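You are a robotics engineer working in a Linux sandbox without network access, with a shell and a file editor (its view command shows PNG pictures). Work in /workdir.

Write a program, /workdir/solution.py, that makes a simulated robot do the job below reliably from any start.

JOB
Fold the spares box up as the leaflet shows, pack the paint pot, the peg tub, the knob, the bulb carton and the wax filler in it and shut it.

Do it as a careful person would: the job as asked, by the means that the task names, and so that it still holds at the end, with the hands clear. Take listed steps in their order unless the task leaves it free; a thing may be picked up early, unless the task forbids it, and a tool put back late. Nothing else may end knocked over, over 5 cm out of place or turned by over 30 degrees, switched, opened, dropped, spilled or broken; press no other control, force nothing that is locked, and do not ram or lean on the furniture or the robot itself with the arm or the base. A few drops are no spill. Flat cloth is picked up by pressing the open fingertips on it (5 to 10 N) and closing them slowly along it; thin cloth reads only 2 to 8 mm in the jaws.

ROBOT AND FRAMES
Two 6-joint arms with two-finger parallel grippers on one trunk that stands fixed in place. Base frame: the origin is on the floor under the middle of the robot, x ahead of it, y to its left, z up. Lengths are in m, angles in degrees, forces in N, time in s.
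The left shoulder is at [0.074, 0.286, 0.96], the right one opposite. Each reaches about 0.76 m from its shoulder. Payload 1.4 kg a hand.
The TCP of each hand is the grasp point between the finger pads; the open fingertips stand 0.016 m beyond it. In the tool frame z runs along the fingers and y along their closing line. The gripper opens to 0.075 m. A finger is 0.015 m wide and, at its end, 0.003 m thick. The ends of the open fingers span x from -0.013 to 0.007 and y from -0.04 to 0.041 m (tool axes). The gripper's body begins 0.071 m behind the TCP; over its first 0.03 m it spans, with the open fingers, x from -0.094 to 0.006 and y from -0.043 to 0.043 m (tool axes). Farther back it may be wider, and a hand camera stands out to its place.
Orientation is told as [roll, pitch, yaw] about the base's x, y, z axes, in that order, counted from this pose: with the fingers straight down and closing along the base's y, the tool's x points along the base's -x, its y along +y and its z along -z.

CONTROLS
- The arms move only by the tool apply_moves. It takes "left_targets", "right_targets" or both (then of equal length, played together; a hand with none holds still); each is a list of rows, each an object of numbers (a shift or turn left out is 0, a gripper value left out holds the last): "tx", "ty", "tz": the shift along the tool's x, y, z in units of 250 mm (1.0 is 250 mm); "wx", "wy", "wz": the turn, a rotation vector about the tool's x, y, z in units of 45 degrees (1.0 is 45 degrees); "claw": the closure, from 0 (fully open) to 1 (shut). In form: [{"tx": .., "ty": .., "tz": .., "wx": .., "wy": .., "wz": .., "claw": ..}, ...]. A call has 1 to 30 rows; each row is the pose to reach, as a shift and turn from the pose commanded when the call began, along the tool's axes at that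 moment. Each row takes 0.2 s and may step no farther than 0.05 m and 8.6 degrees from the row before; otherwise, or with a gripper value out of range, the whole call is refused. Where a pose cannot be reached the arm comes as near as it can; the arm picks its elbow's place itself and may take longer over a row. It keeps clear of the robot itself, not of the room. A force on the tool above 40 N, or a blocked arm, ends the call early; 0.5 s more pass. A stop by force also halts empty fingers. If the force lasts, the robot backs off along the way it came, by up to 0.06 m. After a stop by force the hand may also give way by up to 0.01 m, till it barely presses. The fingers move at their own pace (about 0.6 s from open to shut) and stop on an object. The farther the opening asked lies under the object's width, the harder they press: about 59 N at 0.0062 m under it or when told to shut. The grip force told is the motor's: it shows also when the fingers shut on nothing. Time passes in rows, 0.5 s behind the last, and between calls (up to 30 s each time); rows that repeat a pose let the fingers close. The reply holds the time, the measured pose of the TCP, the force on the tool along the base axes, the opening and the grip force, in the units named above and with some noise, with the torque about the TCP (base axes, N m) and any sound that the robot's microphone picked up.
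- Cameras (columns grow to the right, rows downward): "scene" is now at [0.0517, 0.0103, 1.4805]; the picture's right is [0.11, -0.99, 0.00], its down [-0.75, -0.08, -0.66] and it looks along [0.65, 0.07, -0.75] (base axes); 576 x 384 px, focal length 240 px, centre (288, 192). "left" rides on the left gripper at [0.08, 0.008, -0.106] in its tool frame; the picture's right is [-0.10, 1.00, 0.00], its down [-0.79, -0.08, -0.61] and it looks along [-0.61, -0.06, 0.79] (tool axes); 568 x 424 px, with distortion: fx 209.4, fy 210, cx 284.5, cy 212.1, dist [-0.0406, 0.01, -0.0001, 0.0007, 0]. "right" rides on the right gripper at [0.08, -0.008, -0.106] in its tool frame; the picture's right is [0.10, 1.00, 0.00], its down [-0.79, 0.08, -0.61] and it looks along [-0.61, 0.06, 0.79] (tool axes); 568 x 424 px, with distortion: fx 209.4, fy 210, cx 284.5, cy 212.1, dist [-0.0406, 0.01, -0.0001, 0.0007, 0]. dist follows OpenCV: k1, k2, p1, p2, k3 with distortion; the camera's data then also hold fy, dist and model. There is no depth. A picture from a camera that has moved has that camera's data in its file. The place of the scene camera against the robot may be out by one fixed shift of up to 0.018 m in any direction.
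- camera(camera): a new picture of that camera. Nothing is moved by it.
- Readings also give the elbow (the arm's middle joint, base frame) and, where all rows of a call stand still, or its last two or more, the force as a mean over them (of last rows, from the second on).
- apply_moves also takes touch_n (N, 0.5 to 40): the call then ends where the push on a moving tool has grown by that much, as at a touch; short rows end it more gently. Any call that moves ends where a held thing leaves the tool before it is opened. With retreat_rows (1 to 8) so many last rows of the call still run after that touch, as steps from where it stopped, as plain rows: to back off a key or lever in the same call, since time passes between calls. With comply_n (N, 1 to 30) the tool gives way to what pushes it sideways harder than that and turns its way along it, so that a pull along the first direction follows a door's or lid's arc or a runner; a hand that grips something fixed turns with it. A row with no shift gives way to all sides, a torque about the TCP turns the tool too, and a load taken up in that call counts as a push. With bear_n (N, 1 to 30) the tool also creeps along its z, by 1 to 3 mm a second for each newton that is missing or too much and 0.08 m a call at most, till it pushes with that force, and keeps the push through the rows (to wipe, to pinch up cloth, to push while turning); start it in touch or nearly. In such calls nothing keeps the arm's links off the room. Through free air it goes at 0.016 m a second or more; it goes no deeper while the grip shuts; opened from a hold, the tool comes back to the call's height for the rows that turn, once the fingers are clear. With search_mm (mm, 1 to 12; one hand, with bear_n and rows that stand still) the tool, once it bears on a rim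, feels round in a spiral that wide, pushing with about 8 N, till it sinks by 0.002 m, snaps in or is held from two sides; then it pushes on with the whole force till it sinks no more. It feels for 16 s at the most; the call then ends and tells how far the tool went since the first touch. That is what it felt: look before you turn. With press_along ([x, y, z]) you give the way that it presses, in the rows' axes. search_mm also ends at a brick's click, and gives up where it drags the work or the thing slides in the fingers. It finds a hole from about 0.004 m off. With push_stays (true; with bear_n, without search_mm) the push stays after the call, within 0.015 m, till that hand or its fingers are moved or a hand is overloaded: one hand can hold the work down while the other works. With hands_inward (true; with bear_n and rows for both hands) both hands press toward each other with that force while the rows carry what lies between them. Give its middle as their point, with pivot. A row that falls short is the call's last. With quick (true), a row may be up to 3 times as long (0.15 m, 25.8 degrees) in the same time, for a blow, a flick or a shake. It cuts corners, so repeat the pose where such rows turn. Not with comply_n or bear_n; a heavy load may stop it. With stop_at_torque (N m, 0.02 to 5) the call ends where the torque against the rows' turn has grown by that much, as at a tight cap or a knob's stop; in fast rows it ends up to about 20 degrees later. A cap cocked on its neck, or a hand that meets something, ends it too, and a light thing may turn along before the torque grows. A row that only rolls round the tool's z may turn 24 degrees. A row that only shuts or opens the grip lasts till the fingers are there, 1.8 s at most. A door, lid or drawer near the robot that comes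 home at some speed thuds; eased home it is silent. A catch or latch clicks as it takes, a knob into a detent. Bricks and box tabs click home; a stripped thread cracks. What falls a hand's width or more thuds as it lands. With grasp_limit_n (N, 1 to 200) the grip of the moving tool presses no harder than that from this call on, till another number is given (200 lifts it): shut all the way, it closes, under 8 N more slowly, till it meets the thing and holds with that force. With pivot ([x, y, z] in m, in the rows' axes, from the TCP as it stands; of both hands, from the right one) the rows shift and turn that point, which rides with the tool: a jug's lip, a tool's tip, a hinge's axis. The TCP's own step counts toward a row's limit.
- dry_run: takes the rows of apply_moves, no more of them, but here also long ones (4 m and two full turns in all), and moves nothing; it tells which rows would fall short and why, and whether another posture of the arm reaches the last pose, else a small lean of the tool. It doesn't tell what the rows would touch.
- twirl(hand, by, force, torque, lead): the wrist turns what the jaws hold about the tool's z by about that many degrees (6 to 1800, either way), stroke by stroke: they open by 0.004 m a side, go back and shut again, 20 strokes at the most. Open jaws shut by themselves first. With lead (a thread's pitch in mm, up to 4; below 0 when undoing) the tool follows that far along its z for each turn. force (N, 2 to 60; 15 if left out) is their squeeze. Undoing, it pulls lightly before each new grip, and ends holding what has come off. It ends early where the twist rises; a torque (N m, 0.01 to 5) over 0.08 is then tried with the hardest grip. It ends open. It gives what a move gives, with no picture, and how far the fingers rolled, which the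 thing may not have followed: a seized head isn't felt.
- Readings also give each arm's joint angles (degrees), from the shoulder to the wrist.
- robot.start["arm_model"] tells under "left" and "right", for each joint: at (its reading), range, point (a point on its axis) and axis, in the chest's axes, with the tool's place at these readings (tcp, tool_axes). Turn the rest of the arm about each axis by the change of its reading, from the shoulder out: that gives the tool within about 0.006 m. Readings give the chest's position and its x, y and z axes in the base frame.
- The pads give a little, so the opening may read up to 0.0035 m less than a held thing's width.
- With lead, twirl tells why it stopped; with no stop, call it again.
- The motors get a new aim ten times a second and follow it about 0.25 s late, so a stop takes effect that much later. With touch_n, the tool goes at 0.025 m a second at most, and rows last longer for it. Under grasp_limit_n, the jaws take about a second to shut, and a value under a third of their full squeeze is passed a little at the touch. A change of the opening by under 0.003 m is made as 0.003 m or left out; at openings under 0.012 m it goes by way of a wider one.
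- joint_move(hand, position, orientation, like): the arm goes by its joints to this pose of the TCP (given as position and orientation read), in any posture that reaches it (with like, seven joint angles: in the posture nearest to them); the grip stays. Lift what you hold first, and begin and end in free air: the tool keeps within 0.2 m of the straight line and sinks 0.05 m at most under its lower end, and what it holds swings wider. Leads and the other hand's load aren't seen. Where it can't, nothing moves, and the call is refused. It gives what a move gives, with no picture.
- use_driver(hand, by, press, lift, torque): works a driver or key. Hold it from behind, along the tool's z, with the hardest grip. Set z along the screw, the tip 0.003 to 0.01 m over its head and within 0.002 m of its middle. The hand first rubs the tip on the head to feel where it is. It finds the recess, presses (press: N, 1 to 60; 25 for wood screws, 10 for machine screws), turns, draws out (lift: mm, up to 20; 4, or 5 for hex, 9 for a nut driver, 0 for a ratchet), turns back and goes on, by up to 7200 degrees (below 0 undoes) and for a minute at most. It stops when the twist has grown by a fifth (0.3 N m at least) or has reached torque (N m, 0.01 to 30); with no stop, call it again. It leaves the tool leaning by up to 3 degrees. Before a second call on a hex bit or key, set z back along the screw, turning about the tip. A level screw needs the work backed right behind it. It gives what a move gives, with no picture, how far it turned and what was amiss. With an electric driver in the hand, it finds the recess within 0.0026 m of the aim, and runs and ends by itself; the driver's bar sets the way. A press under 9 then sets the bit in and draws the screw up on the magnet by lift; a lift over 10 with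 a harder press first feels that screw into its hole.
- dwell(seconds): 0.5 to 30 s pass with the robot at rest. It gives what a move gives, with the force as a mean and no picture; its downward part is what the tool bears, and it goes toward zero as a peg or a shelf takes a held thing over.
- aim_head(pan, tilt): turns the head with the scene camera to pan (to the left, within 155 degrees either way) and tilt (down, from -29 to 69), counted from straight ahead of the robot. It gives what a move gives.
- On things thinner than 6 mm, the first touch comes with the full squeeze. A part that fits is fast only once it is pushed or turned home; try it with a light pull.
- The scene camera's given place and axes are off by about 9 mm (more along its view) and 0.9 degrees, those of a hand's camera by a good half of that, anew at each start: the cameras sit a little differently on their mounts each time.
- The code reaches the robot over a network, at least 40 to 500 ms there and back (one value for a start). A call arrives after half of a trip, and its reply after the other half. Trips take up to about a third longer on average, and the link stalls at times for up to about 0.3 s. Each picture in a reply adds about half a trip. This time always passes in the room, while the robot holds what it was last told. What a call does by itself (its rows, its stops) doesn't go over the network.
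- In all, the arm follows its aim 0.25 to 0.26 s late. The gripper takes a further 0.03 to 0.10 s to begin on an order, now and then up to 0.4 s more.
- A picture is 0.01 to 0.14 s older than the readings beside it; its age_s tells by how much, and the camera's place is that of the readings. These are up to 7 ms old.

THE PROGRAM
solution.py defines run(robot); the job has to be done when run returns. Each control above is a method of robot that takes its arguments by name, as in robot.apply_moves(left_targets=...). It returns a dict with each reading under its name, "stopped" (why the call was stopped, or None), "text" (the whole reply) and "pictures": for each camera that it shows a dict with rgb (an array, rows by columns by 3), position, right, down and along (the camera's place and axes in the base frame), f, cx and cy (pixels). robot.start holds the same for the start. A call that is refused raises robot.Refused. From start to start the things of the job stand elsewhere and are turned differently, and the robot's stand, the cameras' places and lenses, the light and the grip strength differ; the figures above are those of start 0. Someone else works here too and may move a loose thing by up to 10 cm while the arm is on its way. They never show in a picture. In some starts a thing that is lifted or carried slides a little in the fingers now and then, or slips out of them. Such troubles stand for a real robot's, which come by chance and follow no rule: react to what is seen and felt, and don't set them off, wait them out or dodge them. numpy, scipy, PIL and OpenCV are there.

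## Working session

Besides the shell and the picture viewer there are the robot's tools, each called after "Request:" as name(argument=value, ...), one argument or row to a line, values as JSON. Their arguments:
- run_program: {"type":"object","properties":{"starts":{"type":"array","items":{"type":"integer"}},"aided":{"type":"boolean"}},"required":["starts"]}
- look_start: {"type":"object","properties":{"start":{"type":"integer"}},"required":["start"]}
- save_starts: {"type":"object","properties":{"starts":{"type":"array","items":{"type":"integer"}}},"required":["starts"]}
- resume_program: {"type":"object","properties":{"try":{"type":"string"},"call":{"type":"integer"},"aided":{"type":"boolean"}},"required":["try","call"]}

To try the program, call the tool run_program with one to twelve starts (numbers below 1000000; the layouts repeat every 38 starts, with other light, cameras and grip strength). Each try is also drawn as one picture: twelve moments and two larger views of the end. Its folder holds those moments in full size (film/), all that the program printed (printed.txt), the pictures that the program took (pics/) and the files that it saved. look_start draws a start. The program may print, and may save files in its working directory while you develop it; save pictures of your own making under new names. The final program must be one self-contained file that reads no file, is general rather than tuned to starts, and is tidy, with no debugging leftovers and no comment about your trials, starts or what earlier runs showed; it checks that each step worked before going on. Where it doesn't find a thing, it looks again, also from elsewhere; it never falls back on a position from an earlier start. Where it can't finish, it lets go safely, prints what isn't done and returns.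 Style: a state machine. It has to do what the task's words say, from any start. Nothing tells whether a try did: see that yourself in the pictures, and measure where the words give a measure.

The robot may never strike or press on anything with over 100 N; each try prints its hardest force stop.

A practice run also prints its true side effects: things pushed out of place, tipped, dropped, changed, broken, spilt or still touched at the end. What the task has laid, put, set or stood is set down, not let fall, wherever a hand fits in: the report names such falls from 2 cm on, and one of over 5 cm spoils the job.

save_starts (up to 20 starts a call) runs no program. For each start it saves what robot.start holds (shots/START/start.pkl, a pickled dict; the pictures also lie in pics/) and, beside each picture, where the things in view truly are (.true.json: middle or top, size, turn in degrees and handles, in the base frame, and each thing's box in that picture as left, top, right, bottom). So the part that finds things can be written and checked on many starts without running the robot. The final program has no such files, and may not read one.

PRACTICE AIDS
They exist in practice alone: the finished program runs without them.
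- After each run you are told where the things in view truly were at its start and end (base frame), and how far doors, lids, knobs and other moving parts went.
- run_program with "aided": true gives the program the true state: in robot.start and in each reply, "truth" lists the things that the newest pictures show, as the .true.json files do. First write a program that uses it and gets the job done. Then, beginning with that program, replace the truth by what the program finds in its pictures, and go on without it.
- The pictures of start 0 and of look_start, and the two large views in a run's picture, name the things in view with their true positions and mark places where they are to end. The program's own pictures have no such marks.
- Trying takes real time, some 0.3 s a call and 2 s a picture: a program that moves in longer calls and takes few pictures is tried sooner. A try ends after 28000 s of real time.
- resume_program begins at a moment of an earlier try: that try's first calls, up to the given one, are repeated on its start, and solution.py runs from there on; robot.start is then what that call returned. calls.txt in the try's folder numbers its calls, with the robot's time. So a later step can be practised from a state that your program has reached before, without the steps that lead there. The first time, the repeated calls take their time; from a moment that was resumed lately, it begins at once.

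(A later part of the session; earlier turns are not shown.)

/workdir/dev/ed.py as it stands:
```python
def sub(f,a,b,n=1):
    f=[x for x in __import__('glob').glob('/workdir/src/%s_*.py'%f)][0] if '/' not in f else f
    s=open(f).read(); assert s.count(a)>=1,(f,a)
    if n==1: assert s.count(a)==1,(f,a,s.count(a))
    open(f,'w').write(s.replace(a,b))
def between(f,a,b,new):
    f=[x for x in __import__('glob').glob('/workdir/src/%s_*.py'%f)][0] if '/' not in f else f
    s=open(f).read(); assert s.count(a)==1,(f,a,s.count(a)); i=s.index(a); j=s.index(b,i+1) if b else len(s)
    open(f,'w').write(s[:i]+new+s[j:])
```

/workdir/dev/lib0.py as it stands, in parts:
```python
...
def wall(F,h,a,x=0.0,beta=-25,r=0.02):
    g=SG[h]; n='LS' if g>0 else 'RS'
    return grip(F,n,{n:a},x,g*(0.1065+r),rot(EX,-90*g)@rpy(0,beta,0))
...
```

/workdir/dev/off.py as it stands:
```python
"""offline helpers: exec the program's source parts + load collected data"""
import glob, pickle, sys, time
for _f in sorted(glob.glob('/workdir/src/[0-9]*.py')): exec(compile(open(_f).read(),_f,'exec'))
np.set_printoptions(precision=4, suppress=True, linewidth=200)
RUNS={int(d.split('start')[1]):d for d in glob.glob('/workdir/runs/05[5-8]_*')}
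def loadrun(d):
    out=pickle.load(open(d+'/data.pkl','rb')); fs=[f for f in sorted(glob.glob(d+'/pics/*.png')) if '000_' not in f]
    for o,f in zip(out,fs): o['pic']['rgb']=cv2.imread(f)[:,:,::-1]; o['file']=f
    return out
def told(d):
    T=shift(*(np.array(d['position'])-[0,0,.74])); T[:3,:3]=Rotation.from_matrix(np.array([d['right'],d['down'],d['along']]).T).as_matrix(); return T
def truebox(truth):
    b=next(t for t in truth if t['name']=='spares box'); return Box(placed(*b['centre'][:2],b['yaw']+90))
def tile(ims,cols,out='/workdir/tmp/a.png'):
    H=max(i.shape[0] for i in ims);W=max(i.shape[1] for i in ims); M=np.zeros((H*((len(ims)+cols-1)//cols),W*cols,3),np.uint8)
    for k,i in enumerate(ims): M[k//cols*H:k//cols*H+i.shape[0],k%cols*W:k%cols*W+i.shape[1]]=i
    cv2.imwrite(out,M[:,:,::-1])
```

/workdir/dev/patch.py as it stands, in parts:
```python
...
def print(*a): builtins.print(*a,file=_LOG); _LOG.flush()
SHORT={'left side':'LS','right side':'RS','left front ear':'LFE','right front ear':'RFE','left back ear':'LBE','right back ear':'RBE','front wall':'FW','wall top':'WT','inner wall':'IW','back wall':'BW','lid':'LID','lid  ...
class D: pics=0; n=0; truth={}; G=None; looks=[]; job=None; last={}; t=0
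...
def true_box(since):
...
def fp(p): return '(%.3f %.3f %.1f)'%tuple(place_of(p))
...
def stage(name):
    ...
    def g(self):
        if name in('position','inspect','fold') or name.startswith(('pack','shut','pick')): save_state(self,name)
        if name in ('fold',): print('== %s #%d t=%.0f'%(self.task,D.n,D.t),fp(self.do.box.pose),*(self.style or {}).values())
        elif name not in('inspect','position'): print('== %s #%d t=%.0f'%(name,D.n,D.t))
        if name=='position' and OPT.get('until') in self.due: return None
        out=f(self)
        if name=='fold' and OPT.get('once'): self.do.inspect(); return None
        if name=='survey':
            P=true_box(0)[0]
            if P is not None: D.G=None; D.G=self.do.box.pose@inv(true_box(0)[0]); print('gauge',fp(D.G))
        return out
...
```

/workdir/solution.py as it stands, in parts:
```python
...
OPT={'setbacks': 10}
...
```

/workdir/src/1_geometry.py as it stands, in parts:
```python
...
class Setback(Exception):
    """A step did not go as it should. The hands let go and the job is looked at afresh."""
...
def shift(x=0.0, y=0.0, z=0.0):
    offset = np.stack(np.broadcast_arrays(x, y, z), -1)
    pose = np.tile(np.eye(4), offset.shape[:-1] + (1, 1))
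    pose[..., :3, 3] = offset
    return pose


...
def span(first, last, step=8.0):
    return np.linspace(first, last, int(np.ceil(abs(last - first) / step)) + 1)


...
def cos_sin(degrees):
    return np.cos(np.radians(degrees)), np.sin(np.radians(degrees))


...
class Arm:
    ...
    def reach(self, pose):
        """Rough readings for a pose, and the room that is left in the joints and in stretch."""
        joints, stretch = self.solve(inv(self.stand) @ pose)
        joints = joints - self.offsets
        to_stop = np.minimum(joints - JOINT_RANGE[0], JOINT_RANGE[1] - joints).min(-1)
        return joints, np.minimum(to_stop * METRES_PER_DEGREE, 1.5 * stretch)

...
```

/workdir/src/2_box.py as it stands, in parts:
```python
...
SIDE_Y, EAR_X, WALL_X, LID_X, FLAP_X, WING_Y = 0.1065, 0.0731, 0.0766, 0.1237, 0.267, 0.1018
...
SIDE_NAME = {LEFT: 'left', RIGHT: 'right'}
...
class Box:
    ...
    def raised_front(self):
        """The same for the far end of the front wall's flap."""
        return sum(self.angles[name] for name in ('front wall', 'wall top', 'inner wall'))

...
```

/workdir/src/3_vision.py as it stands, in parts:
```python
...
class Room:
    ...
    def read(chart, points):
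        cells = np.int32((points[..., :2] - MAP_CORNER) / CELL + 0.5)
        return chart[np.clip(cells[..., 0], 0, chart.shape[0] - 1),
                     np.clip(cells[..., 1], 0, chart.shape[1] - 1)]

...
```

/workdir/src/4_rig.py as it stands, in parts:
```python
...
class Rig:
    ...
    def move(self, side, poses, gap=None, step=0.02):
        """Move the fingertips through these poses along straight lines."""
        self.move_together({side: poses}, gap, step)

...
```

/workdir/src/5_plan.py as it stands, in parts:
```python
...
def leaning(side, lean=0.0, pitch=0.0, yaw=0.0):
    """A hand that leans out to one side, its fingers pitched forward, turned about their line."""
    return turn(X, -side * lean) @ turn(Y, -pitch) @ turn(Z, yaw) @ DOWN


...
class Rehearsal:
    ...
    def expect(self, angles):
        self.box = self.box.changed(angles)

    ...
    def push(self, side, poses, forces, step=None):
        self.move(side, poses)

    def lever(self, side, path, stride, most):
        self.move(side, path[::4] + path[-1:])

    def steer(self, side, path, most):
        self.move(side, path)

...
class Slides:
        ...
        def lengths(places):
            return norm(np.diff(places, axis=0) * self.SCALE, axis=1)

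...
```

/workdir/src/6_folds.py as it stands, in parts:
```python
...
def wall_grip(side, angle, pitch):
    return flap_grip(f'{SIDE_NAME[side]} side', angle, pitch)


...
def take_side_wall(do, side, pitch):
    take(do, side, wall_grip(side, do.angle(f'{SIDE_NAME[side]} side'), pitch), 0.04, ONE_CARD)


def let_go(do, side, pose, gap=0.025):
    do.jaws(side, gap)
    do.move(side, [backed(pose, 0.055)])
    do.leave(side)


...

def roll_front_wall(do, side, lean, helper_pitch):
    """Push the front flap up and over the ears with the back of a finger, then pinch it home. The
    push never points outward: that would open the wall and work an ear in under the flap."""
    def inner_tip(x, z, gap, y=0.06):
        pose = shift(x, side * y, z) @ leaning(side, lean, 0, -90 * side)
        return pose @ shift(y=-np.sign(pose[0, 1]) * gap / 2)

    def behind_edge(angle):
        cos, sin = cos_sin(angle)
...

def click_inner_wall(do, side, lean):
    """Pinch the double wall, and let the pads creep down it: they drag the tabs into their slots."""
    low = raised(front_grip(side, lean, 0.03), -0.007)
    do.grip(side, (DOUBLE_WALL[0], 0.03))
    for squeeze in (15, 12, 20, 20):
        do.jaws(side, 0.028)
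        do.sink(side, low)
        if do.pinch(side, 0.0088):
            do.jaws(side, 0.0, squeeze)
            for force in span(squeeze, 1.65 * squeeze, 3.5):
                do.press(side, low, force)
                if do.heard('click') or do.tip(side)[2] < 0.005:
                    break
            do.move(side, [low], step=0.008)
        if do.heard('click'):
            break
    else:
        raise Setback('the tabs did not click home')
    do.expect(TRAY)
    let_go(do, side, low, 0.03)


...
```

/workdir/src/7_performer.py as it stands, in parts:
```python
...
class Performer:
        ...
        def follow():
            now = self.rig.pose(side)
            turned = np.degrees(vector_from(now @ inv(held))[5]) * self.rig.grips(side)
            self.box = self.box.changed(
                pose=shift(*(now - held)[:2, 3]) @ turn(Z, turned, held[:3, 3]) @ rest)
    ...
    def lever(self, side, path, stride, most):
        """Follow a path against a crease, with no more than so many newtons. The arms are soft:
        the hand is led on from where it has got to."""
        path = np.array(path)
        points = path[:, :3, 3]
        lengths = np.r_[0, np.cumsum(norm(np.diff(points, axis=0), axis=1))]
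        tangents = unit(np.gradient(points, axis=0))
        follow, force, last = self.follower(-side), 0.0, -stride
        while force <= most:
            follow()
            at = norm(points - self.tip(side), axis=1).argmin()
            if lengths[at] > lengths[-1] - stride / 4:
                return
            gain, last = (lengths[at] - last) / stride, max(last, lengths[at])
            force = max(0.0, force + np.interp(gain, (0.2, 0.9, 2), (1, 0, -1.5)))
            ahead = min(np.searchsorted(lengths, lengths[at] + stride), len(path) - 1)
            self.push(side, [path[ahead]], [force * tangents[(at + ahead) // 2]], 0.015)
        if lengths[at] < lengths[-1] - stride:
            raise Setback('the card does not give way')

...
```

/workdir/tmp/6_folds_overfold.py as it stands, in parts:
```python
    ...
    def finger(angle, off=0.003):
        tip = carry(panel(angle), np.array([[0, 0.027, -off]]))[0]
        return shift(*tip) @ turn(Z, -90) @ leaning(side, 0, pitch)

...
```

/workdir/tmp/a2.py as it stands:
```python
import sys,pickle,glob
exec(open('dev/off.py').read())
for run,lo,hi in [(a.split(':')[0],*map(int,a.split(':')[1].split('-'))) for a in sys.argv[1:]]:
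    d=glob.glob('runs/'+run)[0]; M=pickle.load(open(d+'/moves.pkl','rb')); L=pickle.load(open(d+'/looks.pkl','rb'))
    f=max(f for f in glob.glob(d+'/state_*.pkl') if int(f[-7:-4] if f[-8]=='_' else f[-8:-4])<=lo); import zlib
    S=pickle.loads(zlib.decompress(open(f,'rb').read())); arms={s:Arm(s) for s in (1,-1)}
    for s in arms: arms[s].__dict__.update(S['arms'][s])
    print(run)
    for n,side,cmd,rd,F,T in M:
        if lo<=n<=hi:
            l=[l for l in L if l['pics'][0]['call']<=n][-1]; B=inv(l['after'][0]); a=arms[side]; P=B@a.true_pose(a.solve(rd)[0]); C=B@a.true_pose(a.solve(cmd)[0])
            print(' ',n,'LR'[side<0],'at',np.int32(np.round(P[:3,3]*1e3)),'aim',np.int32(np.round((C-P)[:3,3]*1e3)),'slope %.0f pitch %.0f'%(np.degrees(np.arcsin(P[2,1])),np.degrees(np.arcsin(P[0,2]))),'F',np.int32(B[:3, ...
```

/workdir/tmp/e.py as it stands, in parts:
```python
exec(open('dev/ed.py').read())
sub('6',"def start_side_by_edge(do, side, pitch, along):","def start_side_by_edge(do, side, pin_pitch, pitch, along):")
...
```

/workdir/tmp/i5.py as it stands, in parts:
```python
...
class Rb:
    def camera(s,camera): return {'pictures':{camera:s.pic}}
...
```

```bash
cd /workdir; python3 tmp/a2.py 091_start43:371-432 | cut -c1-100; dev/pic 091_start43 393,401,403,427 scene -c 4 -s 1 2>&1 | tail -1; cat dev/pic
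```

```text
091_start43
  371 L at [  2 106  24] aim [-2  1 -4] slope -1 pitch 0 F [0 0 0]
  373 R at [-176  -62   95] aim [-2  2  3] slope -0 pitch 0 F [-2 -1  0]
  374 R at [-92 -63  88] aim [11  3 -1] slope 2 pitch -2 F [-6 -1  0]
  376 R at [-103  -63   85] aim [4 3 1] slope 1 pitch -1 F [3 1 1]
  378 R at [-101  -64   85] aim [10  4  1] slope 2 pitch -2 F [-5 -1  0]
  380 R at [-95 -62  85] aim [14  3  2] slope 1 pitch -1 F [1 0 0]
  382 R at [-92 -64  84] aim [20  4  1] slope 2 pitch -2 F [-5 -1  0]
  384 R at [-88 -64  83] aim [25  6  1] slope 1 pitch -1 F [-4  0  1]
  386 R at [-82 -65  82] aim [28  6  2] slope 1 pitch -1 F [-8 -1  2]
  388 R at [-77 -65  81] aim [30  6 -2] slope 1 pitch -1 F [-10  -1   2]
  390 R at [-72 -65  78] aim [31  6 -4] slope 1 pitch -1 F [-5  0  2]
  392 R at [-67 -65  74] aim [28  5 -8] slope 0 pitch -1 F [-9  0  4]
  394 R at [-62 -64  68] aim [ 21   3 -11] slope 0 pitch -0 F [-5 -1  4]
  396 R at [-60 -64  64] aim [ 13   2 -19] slope 0 pitch -0 F [-4  0  5]
  398 R at [-58 -64  58] aim [  4   0 -23] slope 0 pitch -0 F [0 0 6]
  400 R at [-57 -64  48] aim [ -7  -1 -22] slope 0 pitch -0 F [-6 -1  5]
  402 R at [-58 -64  44] aim [-12  -2 -28] slope -0 pitch -0 F [0 0 8]
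  404 R at [-57 -64  43] aim [-14  -3 -34] slope -0 pitch -0 F [ 0  0 10]
  406 R at [-58 -64  42] aim [-16  -3 -36] slope 0 pitch -0 F [-5 -1 10]
  408 R at [-58 -64  42] aim [-18  -4 -40] slope -0 pitch -0 F [-4  0 12]
  410 R at [-58 -64  42] aim [-20  -5 -44] slope -0 pitch -0 F [-1  0 14]
  412 R at [-58 -64  41] aim [-22  -6 -46] slope 0 pitch -0 F [-5  0 14]
  414 R at [-58 -64  41] aim [-25  -6 -50] slope 0 pitch -1 F [ 0  2 14]
  416 R at [-58 -64  41] aim [-27  -7 -52] slope -0 pitch -0 F [-2  0 16]
  418 R at [-58 -64  40] aim [-30  -8 -57] slope -0 pitch -0 F [-1  0 16]
  420 R at [-58 -64  40] aim [-32  -9 -59] slope 0 pitch -1 F [-1  0 17]
  422 R at [-58 -64  39] aim [-34  -9 -62] slope 0 pitch -1 F [-2  1 18]
  424 R at [-58 -64  39] aim [-37 -10 -64] slope 0 pitch -1 F [-2  0 18]
  426 R at [-59 -64  37] aim [-39 -11 -68] slope 0 pitch -1 F [-2  0 20]
  428 R at [-59 -64  36] aim [-41 -12 -70] slope 1 pitch -1 F [-2  0 20]
  430 R at [-64 -67   1] aim [-39 -10 -39] slope 1 pitch -2 F [ 0  1 11]
  432 L at [  5 105  24] aim [-1  1  0] slope -1 pitch 1 F [0 0 0]
#!/usr/bin/env python3
"""dev/pic RUN calls(a-b,c) [cam] [mont args] -> montage of the pictures of those calls"""
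import sys,glob,os,subprocess,shutil
d=sorted(glob.glob('/workdir/runs/'+sys.argv[1]+'*'))[0]; L=[l.split() for l in open(d+'/piclist.txt')]; F=[f for f in sorted(glob.glob(d+'/pics/*.png'),key=lambda f:int(os.path.basename(f).split('_')[0])) if '/000_' not in f][-len(L):]
R=[(int(p.split('-')[0]),int(p.split('-')[-1])) for p in sys.argv[2].split(',')]; a=sys.argv[3:]; cam=a.pop(0) if a and not a[0].startswith('-') else ''
out=[]; os.makedirs('/tmp/pp',exist_ok=True)
for (n,c),f in zip(L,F):
    if any(x<=int(n)<=y for x,y in R) and cam in c: out.append('/tmp/pp/c%s_%s.png'%(n,c)); shutil.copy(f,out[-1])
subprocess.run(['python3','/workdir/dev/mont.py']+out+a)
```

```bash
cd /workdir; cat dev/mont.py | head -30; dev/pic 091_start43 385,393,399,403,427,431 scene -c 3 -s 3 -k 130,130,290,270,1 2>&1 | tail -1
```

```text
import sys, cv2, numpy as np
def mont(files,out,cols=3,scale=1.0,flip=True,crop=None):
    ims=[]
    for f in files:
        a=cv2.imread(f)
        if flip and 'scene' not in f and 'film' not in f: a=a[::-1,::-1]
        if crop and (('scene' in f)==(len(crop)>4)): a=a[crop[1]:crop[3],crop[0]:crop[2]]
        a=cv2.resize(a,None,fx=scale,fy=scale,interpolation=cv2.INTER_CUBIC if scale>1 else cv2.INTER_AREA)
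        cv2.putText(a,f.split('/')[-1][:-4],(3,12),cv2.FONT_HERSHEY_SIMPLEX,0.45,(0,255,255),1)
        ims.append(a)
    H=max(i.shape[0] for i in ims);W=max(i.shape[1] for i in ims)
    rows=(len(ims)+cols-1)//cols
    M=np.zeros((H*rows,W*cols,3),np.uint8)
    for k,i in enumerate(ims): M[k//cols*H:k//cols*H+i.shape[0],k%cols*W:k%cols*W+i.shape[1]]=i
    cv2.imwrite(out,M)
if __name__=='__main__':
    import argparse
    ap=argparse.ArgumentParser();ap.add_argument('files',nargs='+');ap.add_argument('-o',default='/workdir/tmp/a.png');ap.add_argument('-c',type=int,default=3);ap.add_argument('-s',type=float,default=1);ap.add_argument('-k',default=None)
    a=ap.parse_args();mont(a.files,a.o,a.c,a.s,crop=a.k and list(map(int,a.k.split(','))))
```

View /workdir/tmp/a.png

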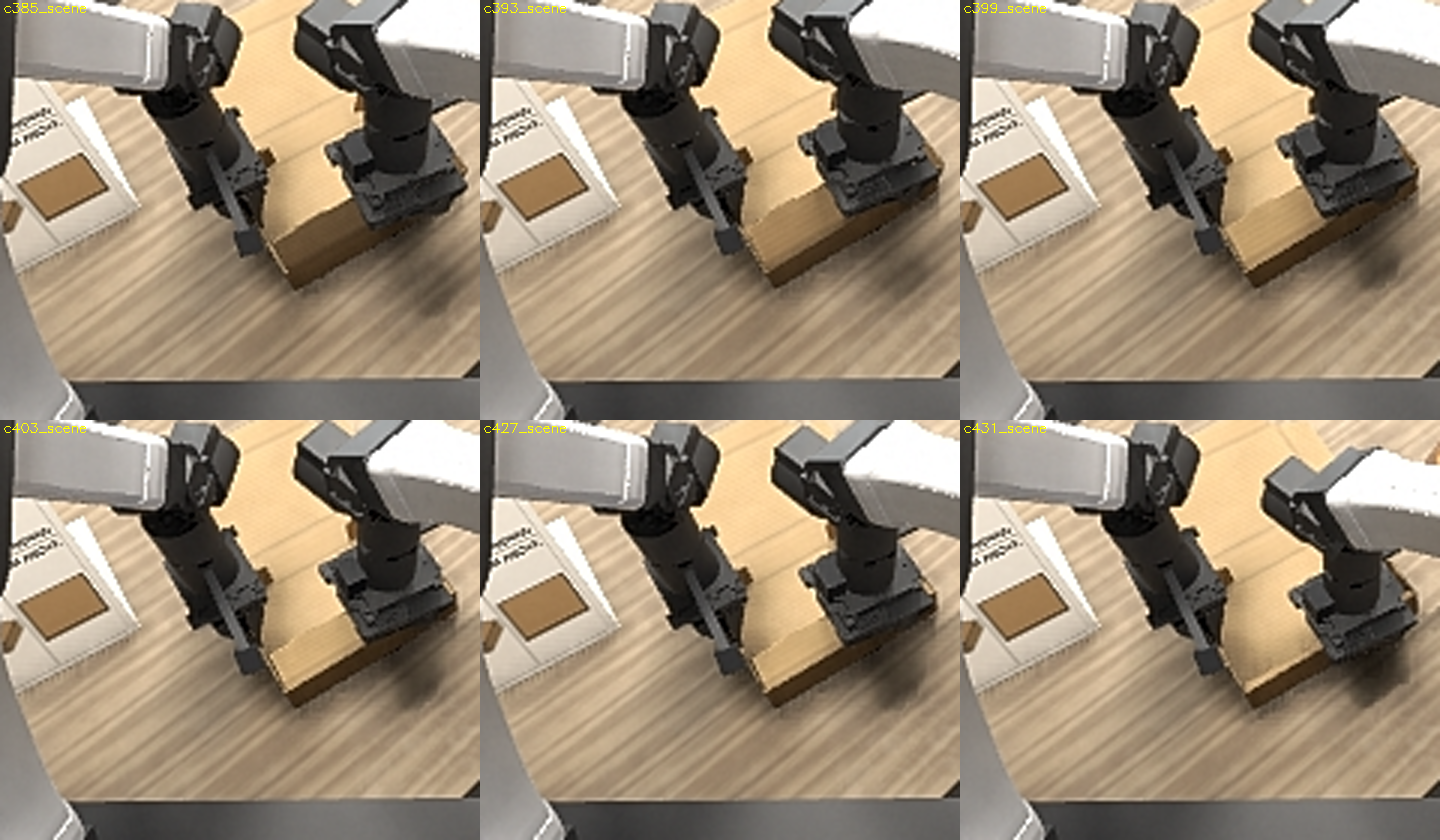

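```bash
cd /workdir; grep -l "roll_front" runs/0[6-8]*/log.txt | tr '\n' ' '; for r in $(grep -l "roll_front" runs/0[6-8]*/log.txt | head -3); do echo $r; grep -E "roll_front|lever|steer|let_go" $r | cut -c1-130 | head -22; done
```

```text
runs/062_start14/log.txt runs/065_start14/log.txt runs/070_start14/log.txt runs/082_start12/log.txt runs/062_start14/log.txt
  #374 move let_go:2 L lag[ 1  0 -1] g25 F[ 1  0 -1] (0.432 0.079 0.1)  
  #387 move roll_front:51 L lag[ 1 -1  2] g2 F[1 0 0]   LS=89 LFE=86
  #390 move roll_front:57 R lag[-9 -2  5] g0 F[-3 -1  0]   RFE=91 FW=90 WT=6 IW=5 LFE=90
  #392 move roll_front:58 R lag[-7  0 18] g50 F[-1  0  6] (0.435 0.078 1.1)  RS=78 RFE=102 WT=48 IW=13
  #398 move roll_front:64 R lag[ 3  1 19] g50 F[ 0 -1  5]   RS=88 RFE=104 WT=79
  #400 move roll_front:64 R lag[ 8  3 21] g40 F[0 0 5]   WT=85 IW=11
  #402 move roll_front:64 R lag[ 8  3 29] g36 F[-1 -2  9]   RS=92 RFE=98 WT=95 IW=13
  #404 move roll_front:64 R lag[ 9  4 40] g30 F[-1 -1 13]   IW=20
  #407 move roll_front:64 R lag[ 6  5 29] g22 F[-4 -3 10] (0.435 0.078 -0.1)  RFE=90 WT=98 IW=58
  #409 move roll_front:64 R lag[10  6  9] g18 F[-1  0  3]   RS=90 WT=90 IW=72
  #411 grip roll_front:65 R lag[10  7  9] g18 F[0 0 5]   
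runs/065_start14/log.txt
  #388 move roll_front:62 L lag[1 0 2] g2 F[0 0 0]   LS=89 LFE=86
  #391 move roll_front:68 R lag[-9  0  4] g0 F[-5 -3  1]   LFE=90 FW=90 WT=6 IW=5 RFE=91 RS=75
  #393 move roll_front:69 R lag[-7  0 18] g50 F[0 0 5] (0.435 0.077 1.1)  WT=48 IW=13 RFE=102 RS=78
  #395 jaws let_go:12 L lag[ 2 -1  2] g25 F[0 0 1]   WT=51
  #397 move let_go:13 L lag[ 0 -1 -3] g25 F[ 0  0 -1]   RBE=82
  #400 move roll_front:75 R lag[ 2  2 18] g50 F[0 0 6]   WT=80 RFE=104 RS=88
  #402 move roll_front:75 R lag[ 6  5 20] g40 F[0 0 6] (0.433 0.078 0.5)  WT=87 IW=11 RS=90
  #404 move roll_front:75 R lag[ 6  4 29] g36 F[-1  0 10]   WT=94 IW=14 RFE=98
  #406 move roll_front:75 R lag[ 6  5 40] g30 F[-2 -2 13]   IW=21
  #409 move roll_front:75 R lag[ 3  5 27] g21 F[-1 -1  8]   WT=98 IW=58 RFE=90
  #411 move roll_front:75 R lag[3 5 5] g21 F[0 1 2]   
runs/070_start14/log.txt
  #388 move roll_front:69 L lag[ 0 -1  1] g2 F[-2  1  0]   LS=89 LFE=86
  #391 move roll_front:75 R lag[-9 -1  4] g0 F[-2 -1  1]   LFE=90 FW=90 WT=6 IW=5 RFE=91 RS=75
  #393 move roll_front:76 R lag[-8  0 18] g50 F[-3 -1  5] (0.436 0.077 1.0)  WT=46 IW=13 RFE=102 RS=77
  #400 move roll_front:82 R lag[ 2  1 20] g50 F[ 0 -1  6]   WT=79 RFE=105 RS=88 RBE=82
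  #402 move roll_front:82 R lag[ 7  2 20] g40 F[-1  0  5]   LFE=93 WT=87 RS=90
  #404 move roll_front:82 R lag[ 8  3 30] g36 F[-2 -2 10]   WT=93 RFE=99
  #406 move roll_front:82 R lag[10  4 42] g30 F[-2 -3 16]   
  #408 move roll_front:82 R lag[ 8  5 44] g23 F[-1 -1 14] (0.437 0.078 -0.1)  WT=97 IW=29 RFE=92
  #410 move roll_front:82 R lag[ 8  5 19] g21 F[1 0 7]   IW=33
  #458 jaws let_go:19 R lag[-1  0  0] g25 F[0 0 0] (0.362 0.019 59.2)  
  #525 jaws let_go:19 R lag[ 2 -1  2] g25 F[0 0 0] (0.360 0.137 42.1)  
  #585 jaws let_go:19 R lag[2 2 3] g25 F[0 1 1] (0.371 -0.004 29.5)  
  #688 jaws let_go:19 R lag[3 1 9] g30 F[0 0 1]   
```

```bash
cd /workdir; for r in runs/089_*/ runs/083_*/; do echo -n "$(basename $r): "; awk '/== inner wall/{exit} {print}' $r/log.txt | grep -oE "\b(LS|RS|LFE|RFE|FW)=[0-9]+" | awk -F= '{a[$1]=$2} END{for(k in a) printf "%s=%s ",k,a[k]}'; grep "== inner wall" $r/log.txt | awk '{printf " [%s %s %s]",$(NF-2),$(NF-1),$NF}'; echo; done; grep -h "ear" runs/089_start41/log.txt | head -5 | cut -c1-100
```

```text
089_start40: FW=42 RFE=82 LS=77 RS=80 LFE=81  [-1 10 0]
089_start41: FW=41 RFE=81 LS=76 RS=80 LFE=81  [1 10 15] [-1 10 0] [-1 10 -15] [-1 10 15] [-1 10 0] [-1 10 -15] [-1 0 0]
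089_start43: FW=39 RFE=82 LS=76 RS=76 LFE=82  [-1 10 0] [-1 10 -15]
089_start45: FW=38 RFE=82 LS=74 RS=76 LFE=71  [1 10 0] [1 0 -15]
089_start50: FW=41 RFE=82 LS=79 RS=76 LFE=82  [-1 10 0]
089_start53: FW=45 RFE=81 LS=76 RS=80 LFE=82  [-1 10 0]
089_start61: FW=42 RFE=82 LS=77 RS=75 LFE=82  [-1 10 0]
089_start62: FW=38 RFE=82 LS=76 RS=80 LFE=82  [-1 10 0]
089_start64: FW=41 RFE=82 LS=69 RS=80 LFE=82  [-1 10 0]
089_start68: LS=80 RS=9 
089_start71: LS=80 LFE=2 
089_start74: FW=22 RFE=82 LS=77 RS=80 LFE=82  [-1 10 0]
083_start12: 
083_start19: FW=32 RFE=82 LS=69 RS=75 LFE=82  [-1 10 -15]
083_start20: FW=36 RFE=82 LS=77 RS=77 LFE=83  [-1 10 -15]
083_start30: LS=9 RS=79 
083_start31: FW=41 RFE=82 LS=76 RS=80 LFE=82  [-1 10 0]
083_start36: FW=20 RFE=82 LS=80 RS=80 LFE=82  [-1 10 0]
== left front ear #266 t=583 (0.436 0.188 24.6) 0 20
== left back ear #293 t=646 (0.434 0.189 25.1) -10 20
== right front ear #336 t=742 (0.417 0.185 16.2) 0 20
== right back ear #379 t=834 (0.384 0.223 -7.3) 10 20
== right front ear #589 t=1230 (0.437 0.117 23.6) 10 20
```

```bash
cd /workdir; python3 tmp/a2.py 091_start43:455-490 091_start43:539-568 | cut -c1-100
```

```text
091_start43
  455 R at [-153  -62  109] aim [0 2 1] slope -0 pitch 0 F [2 0 0]
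  456 R at [-90 -62  50] aim [9 2 5] slope 2 pitch -2 F [3 1 0]
  458 R at [-103  -62   69] aim [5 2 4] slope 1 pitch -1 F [ 1  0 -1]
  460 R at [-99 -61  73] aim [5 1 2] slope 0 pitch -0 F [-2  0  0]
  462 R at [-88 -59  79] aim [4 0 0] slope -0 pitch 0 F [-2  0  0]
  464 R at [-80 -58  77] aim [ 4 -2  0] slope 0 pitch -0 F [-2  0  0]
  466 R at [-73 -58  72] aim [ 5 -2 -1] slope 0 pitch -0 F [-2 -1  0]
  468 R at [-69 -58  69] aim [ 4 -2 -4] slope 0 pitch -0 F [-2  0  0]
  470 R at [-64 -58  66] aim [ 2 -2 -8] slope -0 pitch 0 F [-2  0  1]
  472 R at [-60 -58  62] aim [ -3  -2 -11] slope -1 pitch 1 F [0 0 2]
  474 R at [-57 -58  58] aim [ -7  -3 -13] slope -1 pitch 1 F [-3  0  2]
  476 R at [-55 -58  51] aim [-12  -3 -15] slope -2 pitch 2 F [0 1 3]
  478 R at [-56 -58  48] aim [-13  -4 -17] slope -2 pitch 2 F [2 0 4]
  480 R at [-56 -58  47] aim [-14  -4 -22] slope -2 pitch 2 F [-1  0  5]
  482 R at [-57 -58  46] aim [-16  -5 -26] slope -2 pitch 2 F [0 1 9]
  484 R at [-61 -58  45] aim [-14  -5 -28] slope -1 pitch 1 F [0 0 8]
  486 R at [-61 -58  44] aim [-17  -6 -32] slope -1 pitch 1 F [0 0 9]
  488 R at [-61 -58  44] aim [-19  -7 -36] slope -1 pitch 1 F [ 1  1 12]
  490 R at [-61 -58  44] aim [-21  -8 -39] slope -1 pitch 1 F [ 0  0 11]
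091_start43
  539 R at [-158  -60  112] aim [ 5  0 -2] slope 0 pitch -0 F [0 0 0]
  540 R at [-89 -62  50] aim [8 2 5] slope 2 pitch -2 F [-3  0  0]
  542 R at [-102  -63   69] aim [3 3 4] slope 2 pitch -2 F [1 0 0]
  544 R at [-97 -63  73] aim [2 3 2] slope 1 pitch -1 F [-1 -1  0]
  546 R at [-86 -60  79] aim [ 1  0 -1] slope 0 pitch -0 F [0 0 0]
  548 R at [-74 -61  77] aim [-1  1 -1] slope -0 pitch 0 F [-3  0  0]
  550 R at [-65 -60  69] aim [-2  0 -1] slope -1 pitch 1 F [-3  0  0]
  552 R at [-64 -60  59] aim [ 0 -1 -1] slope -0 pitch 0 F [0 0 2]
  554 R at [-64 -60  56] aim [ 1  0 -8] slope -0 pitch 0 F [-3  0  2]
  556 R at [-64 -60  52] aim [  0   0 -10] slope 0 pitch -0 F [3 1 2]
  558 R at [-66 -60  47] aim [  0   0 -12] slope 1 pitch -1 F [0 0 4]
  560 R at [-71 -60  42] aim [  4   0 -13] slope 1 pitch -1 F [0 1 4]
  562 R at [-75 -60  37] aim [  7   1 -14] slope 2 pitch -2 F [-3  0  4]
  564 R at [-79 -60  31] aim [ 10   0 -15] slope 3 pitch -3 F [-5  0  4]
  566 R at [-80 -61  28] aim [ 11   1 -14] slope 4 pitch -4 F [-1  0  5]
  568 L at [  3 105  20] aim [-3  1  1] slope -1 pitch 0 F [0 0 0]
```

```bash
cd /workdir; cat > tmp/e1.py <<'EOF'
exec(open('dev/ed.py').read())
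between('6','def roll_front_wall(','def click_inner_wall','''def at_flap(side, lean, x, z, gap=0.05, y=0.06, pitch=0):
    """Jaws that close along the box's x, with the inner fingertip at this place."""
    pose = shift(x, side * y, z) @ leaning(side, lean, pitch, -90 * side)
    return pose @ shift(y=-np.sign(pose[0, 1]) * gap / 2)


def meet_straight_flap(do, side, tip):
    """Stand the front flap up with the back of a finger. Returns the way on over the ears, which
    never leads outward: that would open the wall again."""
    def behind_edge(angle):
        cos, sin = cos_sin(angle)
        return -WALL_X - 0.1 * cos - 0.004, 0.1 * sin - 0.013

    def over_wall(angle):
        cos, sin = cos_sin(angle)
        return -0.0735 + 0.039 * sin, 0.05 + 0.037 * cos

    path = [behind_edge(angle) for angle in span(np.clip(do.box.raised_front(), 30, 60), 90, 12)]
    x, z = path[0]
    do.reach(side, tip(x - 0.018, z + 0.05, 0), 0.0)
    do.move(side, [tip(*at, 0) for at in [(x - 0.018, z)] + path], step=0.012)
    do.move(side, [tip(*over_wall(0))], 0.05, step=0.008)
    return ([tip(*over_wall(angle)) for angle in span(-15, 90, 3)]
            + [tip(over_wall(90)[0], z) for z in span(0.048, 0.026, 0.002)])


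def meet_bent_flap(do, side, tip):
    """The same for a flap that has been rolled before: the outer finger closes the wall."""
    do.reach(side, tip(-0.125, 0.11, pitch=45), 0.05)
    do.move(side, [tip(-0.125, 0.065, pitch=45)])
    do.lever(side, [tip(x, 0.069, pitch=45) for x in span(-0.11, -0.043, 0.002)], 0.015, 6)
    return [tip(x, z, pitch=pitch)
            for x, z, pitch in np.linspace((-0.033, 0.069, 45), (-0.024, 0.026, 22), 22)]


def roll_front_wall(do, side, lean, helper_pitch):
    """Roll the front flap over the ears and pinch it home. Both side walls are stood upright
    first, as a leaning one holds its ear so high that the flap would catch on it."""
    tip = partial(at_flap, side, lean)
    take_side_wall(do, -side, helper_pitch)
    do.move(-side, [wall_grip(-side, 90, helper_pitch)])
    do.reach(side, tip(-0.03, 0.08, 0, 0.15), 0.0)
    do.move(side, [tip(-0.03, 0.036, 0, y) for y in (0.15, 0.121, 0.121)], step=0.012)
    do.move(side, [tip(-0.03, z, 0, 0.14) for z in (0.04, 0.1)])
    meet_flap = meet_bent_flap if do.box.raised_front() > 85 else meet_straight_flap
    do.lever(side, meet_flap(do, side, tip), 0.01, 28)
    do.expect({'front wall': 90, 'wall top': 80, 'inner wall': 45})
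    let_go(do, -side, wall_grip(-side, 90, helper_pitch))
    for x, z, gap, y in ((-0.05, 0.02, 0.04, 0.05), (-0.052, 0.01, 0.036, 0.04),
                         (-0.056, -0.003, 0.029, 0.03), (-0.06, -0.008, 0.022, 0.03),
                         (-0.062, 0.017, 0.02, 0.03)):
        do.move(side, [tip(x, z, gap, y)], gap, step=0.012)
    click_inner_wall(do, side, lean)


''')
between('7','        while force <= most:','    def steer','''        while True:
            follow()
            at = norm(points - self.tip(side), axis=1).argmin()
            if lengths[-1] - lengths[at] < (stride if force > most else stride / 4):
                return
            if force > most:
                raise Setback('the card does not give way')
            gain, last = (lengths[at] - last) / stride, max(last, lengths[at])
            force = max(0.0, force + np.interp(gain, (0.2, 0.9, 2), (1, 0, -1.5)))
            ahead = min(np.searchsorted(lengths, lengths[at] + stride), len(path) - 1)
            self.push(side, [path[ahead]], [force * tangents[(at + ahead) // 2]], 0.015)

''')
sub('/workdir/dev/patch.py',"        out=f(self)\n        if name=='fold' and OPT.get('once')","        if name=='fold' and OPT.get('once') and D.last.get('folded'): return None\n        if name=='fold': D.last['folded']=1\n        out=f(self)\n        if name=='fold' and OPT.get('once')")
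EOF
python3 tmp/e1.py; dev/build resume=089_start43:362 once=1 snap=1
```

```text
/workdir/runs/089_start43/state_362.pkl fold
```

Request:
resume_program(
  try="089_start43",
  call=362,
  aided=true,
)

```text
start 43: the program ran to its end; ended at 990 s after 110 calls; force stops 0; side effects: none; picture: runs/092_start43/film.png
truly, at the start (base frame, m): spares box middle [0.411, 0.16, 0.741], turned -59.0 degrees; paint pot middle [0.542, -0.094, 0.77], turned 60.0 degrees; spares box inside top [0.412, 0.161, 0.743], turned -59.0 degrees; peg tub middle [0.603, -0.033, 0.765], turned 60.0 degrees; knob middle [0.617, -0.138, 0.766], turned 60.0 degrees; bulb carton middle [0.684, -0.082, 0.768], turned 68.0 degrees; wax filler middle [0.716, -0.172, 0.762], turned 55.0 degrees; spares box front wall middle [0.325, 0.108, 0.741], turned to -0.0 degrees (shut 90.0, open 0.0); spares box wall top middle [0.302, 0.094, 0.741], turned to -0.0 degrees (shut 90.0, open 0.0); spares box inner wall middle [0.28, 0.08, 0.741], turned to 0.0 degrees (shut 90.0, open 0.0); spares box left front ear middle [0.256, 0.218, 0.741], turned to -0.0 degrees (shut 90.0, open 0.0); spares box right front ear middle [0.391, -0.004, 0.741], turned to -0.0 degrees (shut 90.0, open 0.0); spares box left side middle [0.343, 0.271, 0.741], turned to 0.0 degrees (shut 90.0, open 0.0); spares box right side middle [0.478, 0.049, 0.741], turned to 0.0 degrees (shut 90.0, open 0.0); spares box back wall middle [0.496, 0.212, 0.741], turned to -0.0 degrees (shut 90.0, open 0.0); spares box left back ear middle [0.428, 0.323, 0.741], turned to 0.0 degrees (shut 90.0, open 0.0)
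truly, at the end (base frame, m): spares box middle [0.477, 0.159, 0.741], turned -82.0 degrees; paint pot middle [0.542, -0.094, 0.77], turned 60.0 degrees; spares box inside top [0.479, 0.159, 0.743], turned -82.0 degrees; peg tub middle [0.603, -0.033, 0.765], turned 60.0 degrees; knob middle [0.617, -0.138, 0.766], turned 60.0 degrees; bulb carton middle [0.684, -0.082, 0.768], turned 68.0 degrees; wax filler middle [0.716, -0.172, 0.762], turned 55.0 degrees; box leaflet middle [0.35, 0.608, 0.873], turned -56.0 degrees; spares box left front ear middle [0.39, 0.229, 0.77], turned to 82.0 degrees (shut 90.0, open 0.0); spares box left side middle [0.463, 0.268, 0.765], turned to 80.3 degrees (shut 90.0, open 0.0); spares box inner wall middle [0.391, 0.147, 0.797], turned to 70.6 degrees (shut 90.0, open 0.0); spares box wall top middle [0.372, 0.144, 0.782], turned to 26.9 degrees (shut 90.0, open 0.0); spares box front wall middle [0.387, 0.146, 0.76], turned to 52.1 degrees (shut 90.0, open 0.0)
truly, parts that move: spares box front wall turns from 90 (shut) to 0 (open) degrees: -0 at the start, -0 to 91.3 on the way, 52.1 at the end; spares box wall top turns from 90 (shut) to 0 (open) degrees: -0 at the start, -0 to 94.6 on the way, 26.9 at the end; spares box inner wall turns from 90 (shut) to 0 (open) degrees: 0 at the start, 0 to 122.9 on the way, 70.6 at the end; spares box left front ear turns from 90 (shut) to 0 (open) degrees: -0 at the start, -0 to 106.9 on the way, 82 at the end; spares box right front ear turns from 90 (shut) to 0 (open) degrees: -0 at the start, -0 to 105.8 on the way, 82.2 at the end; spares box left side turns from 90 (shut) to 0 (open) degrees: 0 at the start, 0 to 90.5 on the way, 80.3 at the end; spares box right side turns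 from 90 (shut) to 0 (open) degrees: 0 at the start, 0 to 91.7 on the way, 79.6 at the end; spares box back wall turns from 90 (shut) to 0 (open) degrees: -0 at the start, -0 to 6.9 on the way, 6.1 at the end
```

```bash
cd /workdir; cut -c1-130 runs/092_start43/log.txt | head -60
```

```text
== inner wall #363 t=866 (0.415 0.150 31.3) -1 10 0
  #372 move roll_front:2 L lag[ 1 -1  3] g2 F[0 1 2]   LS=89 LFE=85
  #375 move roll_front:4 R lag[ 1 -5  2] g0 F[ 0 -1  1]   RS=76 RBE=82
  #380 move meet_strai:82 R lag[-11  -1   3] g0 F[-3 -1  0]   LFE=89 FW=78 WT=5 IW=4 RFE=86
  #382 move meet_strai:83 R lag[-5 -3 -1] g50 F[2 3 0]   FW=86 RFE=88
  #384 push lever:85 R lag[-10  -3  -1] g50 F[-4 -5  0] (0.419 0.150 32.8)  
  #386 push lever:85 R lag[-12  -3  -1] g50 F[0 0 0]   FW=90 RFE=90
  #390 push lever:85 R lag[-24  -6  -3] g50 F[-2 -3  0] (0.421 0.151 33.6)  WT=8
  #392 push lever:85 R lag[-30  -6  -4] g50 F[-5 -4  1] (0.422 0.152 34.5)  WT=10 IW=8
  #394 push lever:85 R lag[-32  -6  -3] g50 F[-5 -4  1] (0.424 0.154 35.2)  LFE=91 WT=13 IW=11
  #396 push lever:85 R lag[-36  -6  -1] g49 F[-7 -6  1]   LFE=97 WT=16 RFE=93
  #398 push lever:85 R lag[-37  -5   1] g49 F[-7 -6  2] (0.425 0.155 36.0)  LFE=104 WT=23 IW=13
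  #400 push lever:85 R lag[-31  -4   6] g49 F[-8 -5  3]   LFE=107 WT=38 RFE=99
  #402 push lever:85 R lag[-18  -3  13] g50 F[-3 -2  5]   WT=53 RFE=104 RS=80
  #404 push lever:85 R lag[-5 -1 20] g50 F[-1  0  5]   WT=64 RFE=106 RS=83
  #406 push lever:85 R lag[ 6  1 22] g50 F[-1 -1  6]   LFE=99 WT=81 RS=89
  #408 push lever:85 R lag[ 9  1 25] g50 F[0 1 8]   WT=88 RFE=102 RS=91
  #410 push lever:85 R lag[ 9  2 30] g50 F[-3 -2  8]   IW=19
  #416 push lever:85 R lag[16  3 40] g50 F[ 1  1 12]   LFE=97 IW=22
  #420 push lever:85 R lag[25  5 45] g50 F[-1  0  9]   IW=27 RFE=99
  #422 push lever:85 R lag[25  4 22] g50 F[0 1 2] (0.420 0.152 32.9)  LFE=89 FW=87 WT=92 IW=30 RFE=89
  #429 move roll_front:13 R lag[-4 -6 -7] g42 F[-1 -1  0] (0.403 0.149 31.8) tilt 2 LS=86 WT=33 IW=96 RS=86
  #431 move roll_front:13 R lag[-2 -5  2] g39 F[0 0 0] (0.400 0.160 31.9) tilt 1 WT=19 IW=112
  #433 move roll_front:13 R lag[ 1 -7  6] g39 F[ 0 -1  2] (0.399 0.168 31.4)  WT=12 IW=118
  #435 move roll_front:13 R lag[ 1 -7 11] g38 F[0 0 3]   
  #437 move roll_front:13 R lag[-4 -7 -8] g38 F[ 1  1 -1] (0.393 0.165 31.7) tilt 1 WT=10 IW=121
Setback: the jaws read 38 mm where they should hold the card.
== recover #439 t=922
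 inspect #451 (0.399 0.166 33.2) err -3 3 -0.3  LS=80 LFE=82(-28) FW=52(-4) WT=27(+51) IW=71(-50) 
  choose room 28 (0.494 0.165 8) -1 20 0
 look #454 (0.399 0.166 33.2) err 1 2 -0.7  LFE=82(-27) FW=52(-5) WT=27(+49) IW=71(-51) 
  #460 move slide:64 L lag[-1  2  2] g2 F[-5 -1  0] (0.490 0.167 8.8)  LS=82
 inspect #472 (0.490 0.167 8.8) err 1 2 -0.4  LFE=82(-28) WT=27(+41) IW=71(-44) RFE=82(-7) RS=80 
== inner wall #472 t=989 (0.492 0.169 8.3) -1 20 0
END #472 t=989 cpu=12
```

```bash
cd /workdir; cat > tmp/x3.py <<'EOF'
def experiment(job,do,r):
    n=D.n
    for c in ('scene','left','right'): r.robot.camera(camera=c)
    P,A,tilt=true_box(n); print(fp(P),tilt,{SHORT[k]:round(v) for k,v in A.items()})
    for k,v in D.truth.items():
        if 'left' in k or k=='spares box': print(k,{a:b for a,b in v.items() if a in('centre','pivot','now','tilt','size','call','axis')})
    for s in (1,-1): print(s,np.round(inv(P)@r.pose(s),3)[:3].tolist(),r.gap(s),r.reading[SIDE_NAME[s]+'_contact_force'],r.reading[SIDE_NAME[s]+'_ft_torque'])
EOF
dev/build resume=092_start43:398 exp=tmp/x3.py; head -3 runs/092_start43/calls.txt; tail -2 runs/092_start43/calls.txt
```

```text
/workdir/runs/092_start43/state_363.pkl fold
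1 4.2 s apply_moves
2 6.4 s apply_moves
3 7.6 s aim_head
471 989.4 s apply_moves
472 989.5 s camera
```

Request:
resume_program(
  try="092_start43",
  call=398,
  aided=true,
)

```text
start 43: the program ran to its end; ended at 898 s after 4 calls; force stops 0; side effects: spares inner is still touched; spares left side is still touched; picture: runs/093_start43/film.png
truly, at the start (base frame, m): spares box middle [0.411, 0.16, 0.741], turned -59.0 degrees; paint pot middle [0.542, -0.094, 0.77], turned 60.0 degrees; spares box inside top [0.412, 0.161, 0.743], turned -59.0 degrees; peg tub middle [0.603, -0.033, 0.765], turned 60.0 degrees; knob middle [0.617, -0.138, 0.766], turned 60.0 degrees; bulb carton middle [0.684, -0.082, 0.768], turned 68.0 degrees; wax filler middle [0.716, -0.172, 0.762], turned 55.0 degrees; spares box front wall middle [0.325, 0.108, 0.741], turned to -0.0 degrees (shut 90.0, open 0.0); spares box wall top middle [0.302, 0.094, 0.741], turned to -0.0 degrees (shut 90.0, open 0.0); spares box inner wall middle [0.28, 0.08, 0.741], turned to 0.0 degrees (shut 90.0, open 0.0); spares box left front ear middle [0.256, 0.218, 0.741], turned to -0.0 degrees (shut 90.0, open 0.0); spares box right front ear middle [0.391, -0.004, 0.741], turned to -0.0 degrees (shut 90.0, open 0.0); spares box left side middle [0.343, 0.271, 0.741], turned to 0.0 degrees (shut 90.0, open 0.0); spares box right side middle [0.478, 0.049, 0.741], turned to 0.0 degrees (shut 90.0, open 0.0); spares box back wall middle [0.496, 0.212, 0.741], turned to -0.0 degrees (shut 90.0, open 0.0); spares box left back ear middle [0.428, 0.323, 0.741], turned to 0.0 degrees (shut 90.0, open 0.0)
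truly, at the end (base frame, m): spares box middle [0.412, 0.148, 0.741], turned -55.0 degrees; spares box inside top [0.414, 0.149, 0.743], turned -55.0 degrees; bulb carton middle [0.684, -0.082, 0.768], turned 68.0 degrees; wax filler middle [0.716, -0.172, 0.762], turned 55.0 degrees; spares box left side middle [0.351, 0.235, 0.765], turned to 90.0 degrees (shut 90.0, open 0.0); spares box right front ear middle [0.403, 0.039, 0.771], turned to 95.2 degrees (shut 90.0, open 0.0); spares box inner wall middle [0.364, 0.114, 0.813], turned to 12.8 degrees (shut 90.0, open 0.0); spares box left front ear middle [0.314, 0.175, 0.765], turned to 104.5 degrees (shut 90.0, open 0.0); spares box wall top middle [0.352, 0.106, 0.792], turned to 23.3 degrees (shut 90.0, open 0.0); spares box left back ear middle [0.43, 0.258, 0.765], turned to 81.3 degrees (shut 90.0, open 0.0); spares box front wall middle [0.35, 0.105, 0.765], turned to 91.2 degrees (shut 90.0, open 0.0); spares box right side middle [0.477, 0.056, 0.764], turned to 76.1 degrees (shut 90.0, open 0.0); spares box back wall middle [0.495, 0.205, 0.744], turned to 6.1 degrees (shut 90.0, open 0.0); spares box right back ear middle [0.525, 0.121, 0.771], turned to 81.8 degrees (shut 90.0, open 0.0); spares box left lid wing middle [0.506, 0.36, 0.754], turned to 1.3 degrees (shut 90.0, open 0.0); spares box lid middle [0.572, 0.26, 0.753], turned to -0.8 degrees (shut 90.0, open 0.0)
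truly, parts that move: spares box front wall turns from 90 (shut) to 0 (open) degrees: -0 at the start, -0 to 91.2 on the way, 91.2 at the end; spares box wall top turns from 90 (shut) to 0 (open) degrees: -0 at the start, -0 to 23.3 on the way, 23.3 at the end; spares box inner wall turns from 90 (shut) to 0 (open) degrees: 0 at the start, 0 to 12.8 on the way, 12.8 at the end; spares box left front ear turns from 90 (shut) to 0 (open) degrees: -0 at the start, -0 to 104.5 on the way, 104.5 at the end; spares box right front ear turns from 90 (shut) to 0 (open) degrees: -0 at the start, -0 to 95.2 on the way, 95.2 at the end; spares box left side turns from 90 (shut) to 0 (open) degrees: 0 at the start, 0 to 90.1 on the way, 90 at the end; spares box right side turns from 90 (shut) to 0 (open) degrees: 0 at the start, 0 to 76.3 on the way, 76.1 at the end; spares box back wall turns from 90 (shut) to 0 (open) degrees: -0 at the start, -0 to 6.1 on the way, 6.1 at the end
```

```bash
cd /workdir; cut -c1-250 runs/093_start43/log.txt | head -30; dev/pic 093_start43 399-403 -c 3 -s 0.85
```

```text
(0.425 0.155 36.0) 0 {'LS': 90, 'IW': 13, 'WT': 23, 'LBE': 81, 'FW': 91, 'BW': 6, 'LW': 1, 'LID': -1, 'RW': 1, 'TK': 0, 'LFE': 104, 'RS': 76, 'RBE': 82, 'RFE': 95}
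spares box {'centre': [0.412, 0.148, 0.741], 'size': [0.213, 0.153, 0.003], 'tilt': 0, 'call': 402}
spares box left side {'centre': [0.351, 0.235, 0.765], 'axis': [0.82, 0.57, 0.0], 'pivot': [0.351, 0.235, 0.741], 'now': 90.0, 'call': 402}
spares box left back ear {'centre': [0.43, 0.258, 0.765], 'axis': [0.0, 0.0, -1.0], 'pivot': [0.411, 0.277, 0.766], 'now': 81.3, 'call': 402}
spares box left lid wing {'centre': [0.506, 0.36, 0.754], 'axis': [0.82, 0.57, 0.09], 'pivot': [0.514, 0.343, 0.753], 'now': 1.3, 'call': 402}
spares box left front ear {'centre': [0.314, 0.175, 0.765], 'axis': [0.0, 0.0, 1.0], 'pivot': [0.291, 0.193, 0.766], 'now': 104.5, 'call': 402}
1 [[-1.0, 0.027, 0.006, 0.002], [0.027, 1.0, -0.009, 0.104], [-0.006, -0.009, -1.0, 0.024]] 0.0022 [2.1, 1.7, 0.8] [-0.24, 0.33, 0.54]
-1 [[-0.052, -0.999, 0.005, -0.082], [-0.984, 0.052, 0.168, -0.061], [-0.168, 0.004, -0.986, 0.079]] 0.0495 [-4.2, -3.8, 3.0] [-0.05, 0.02, -0.04]
END #402 t=898 cpu=0
```

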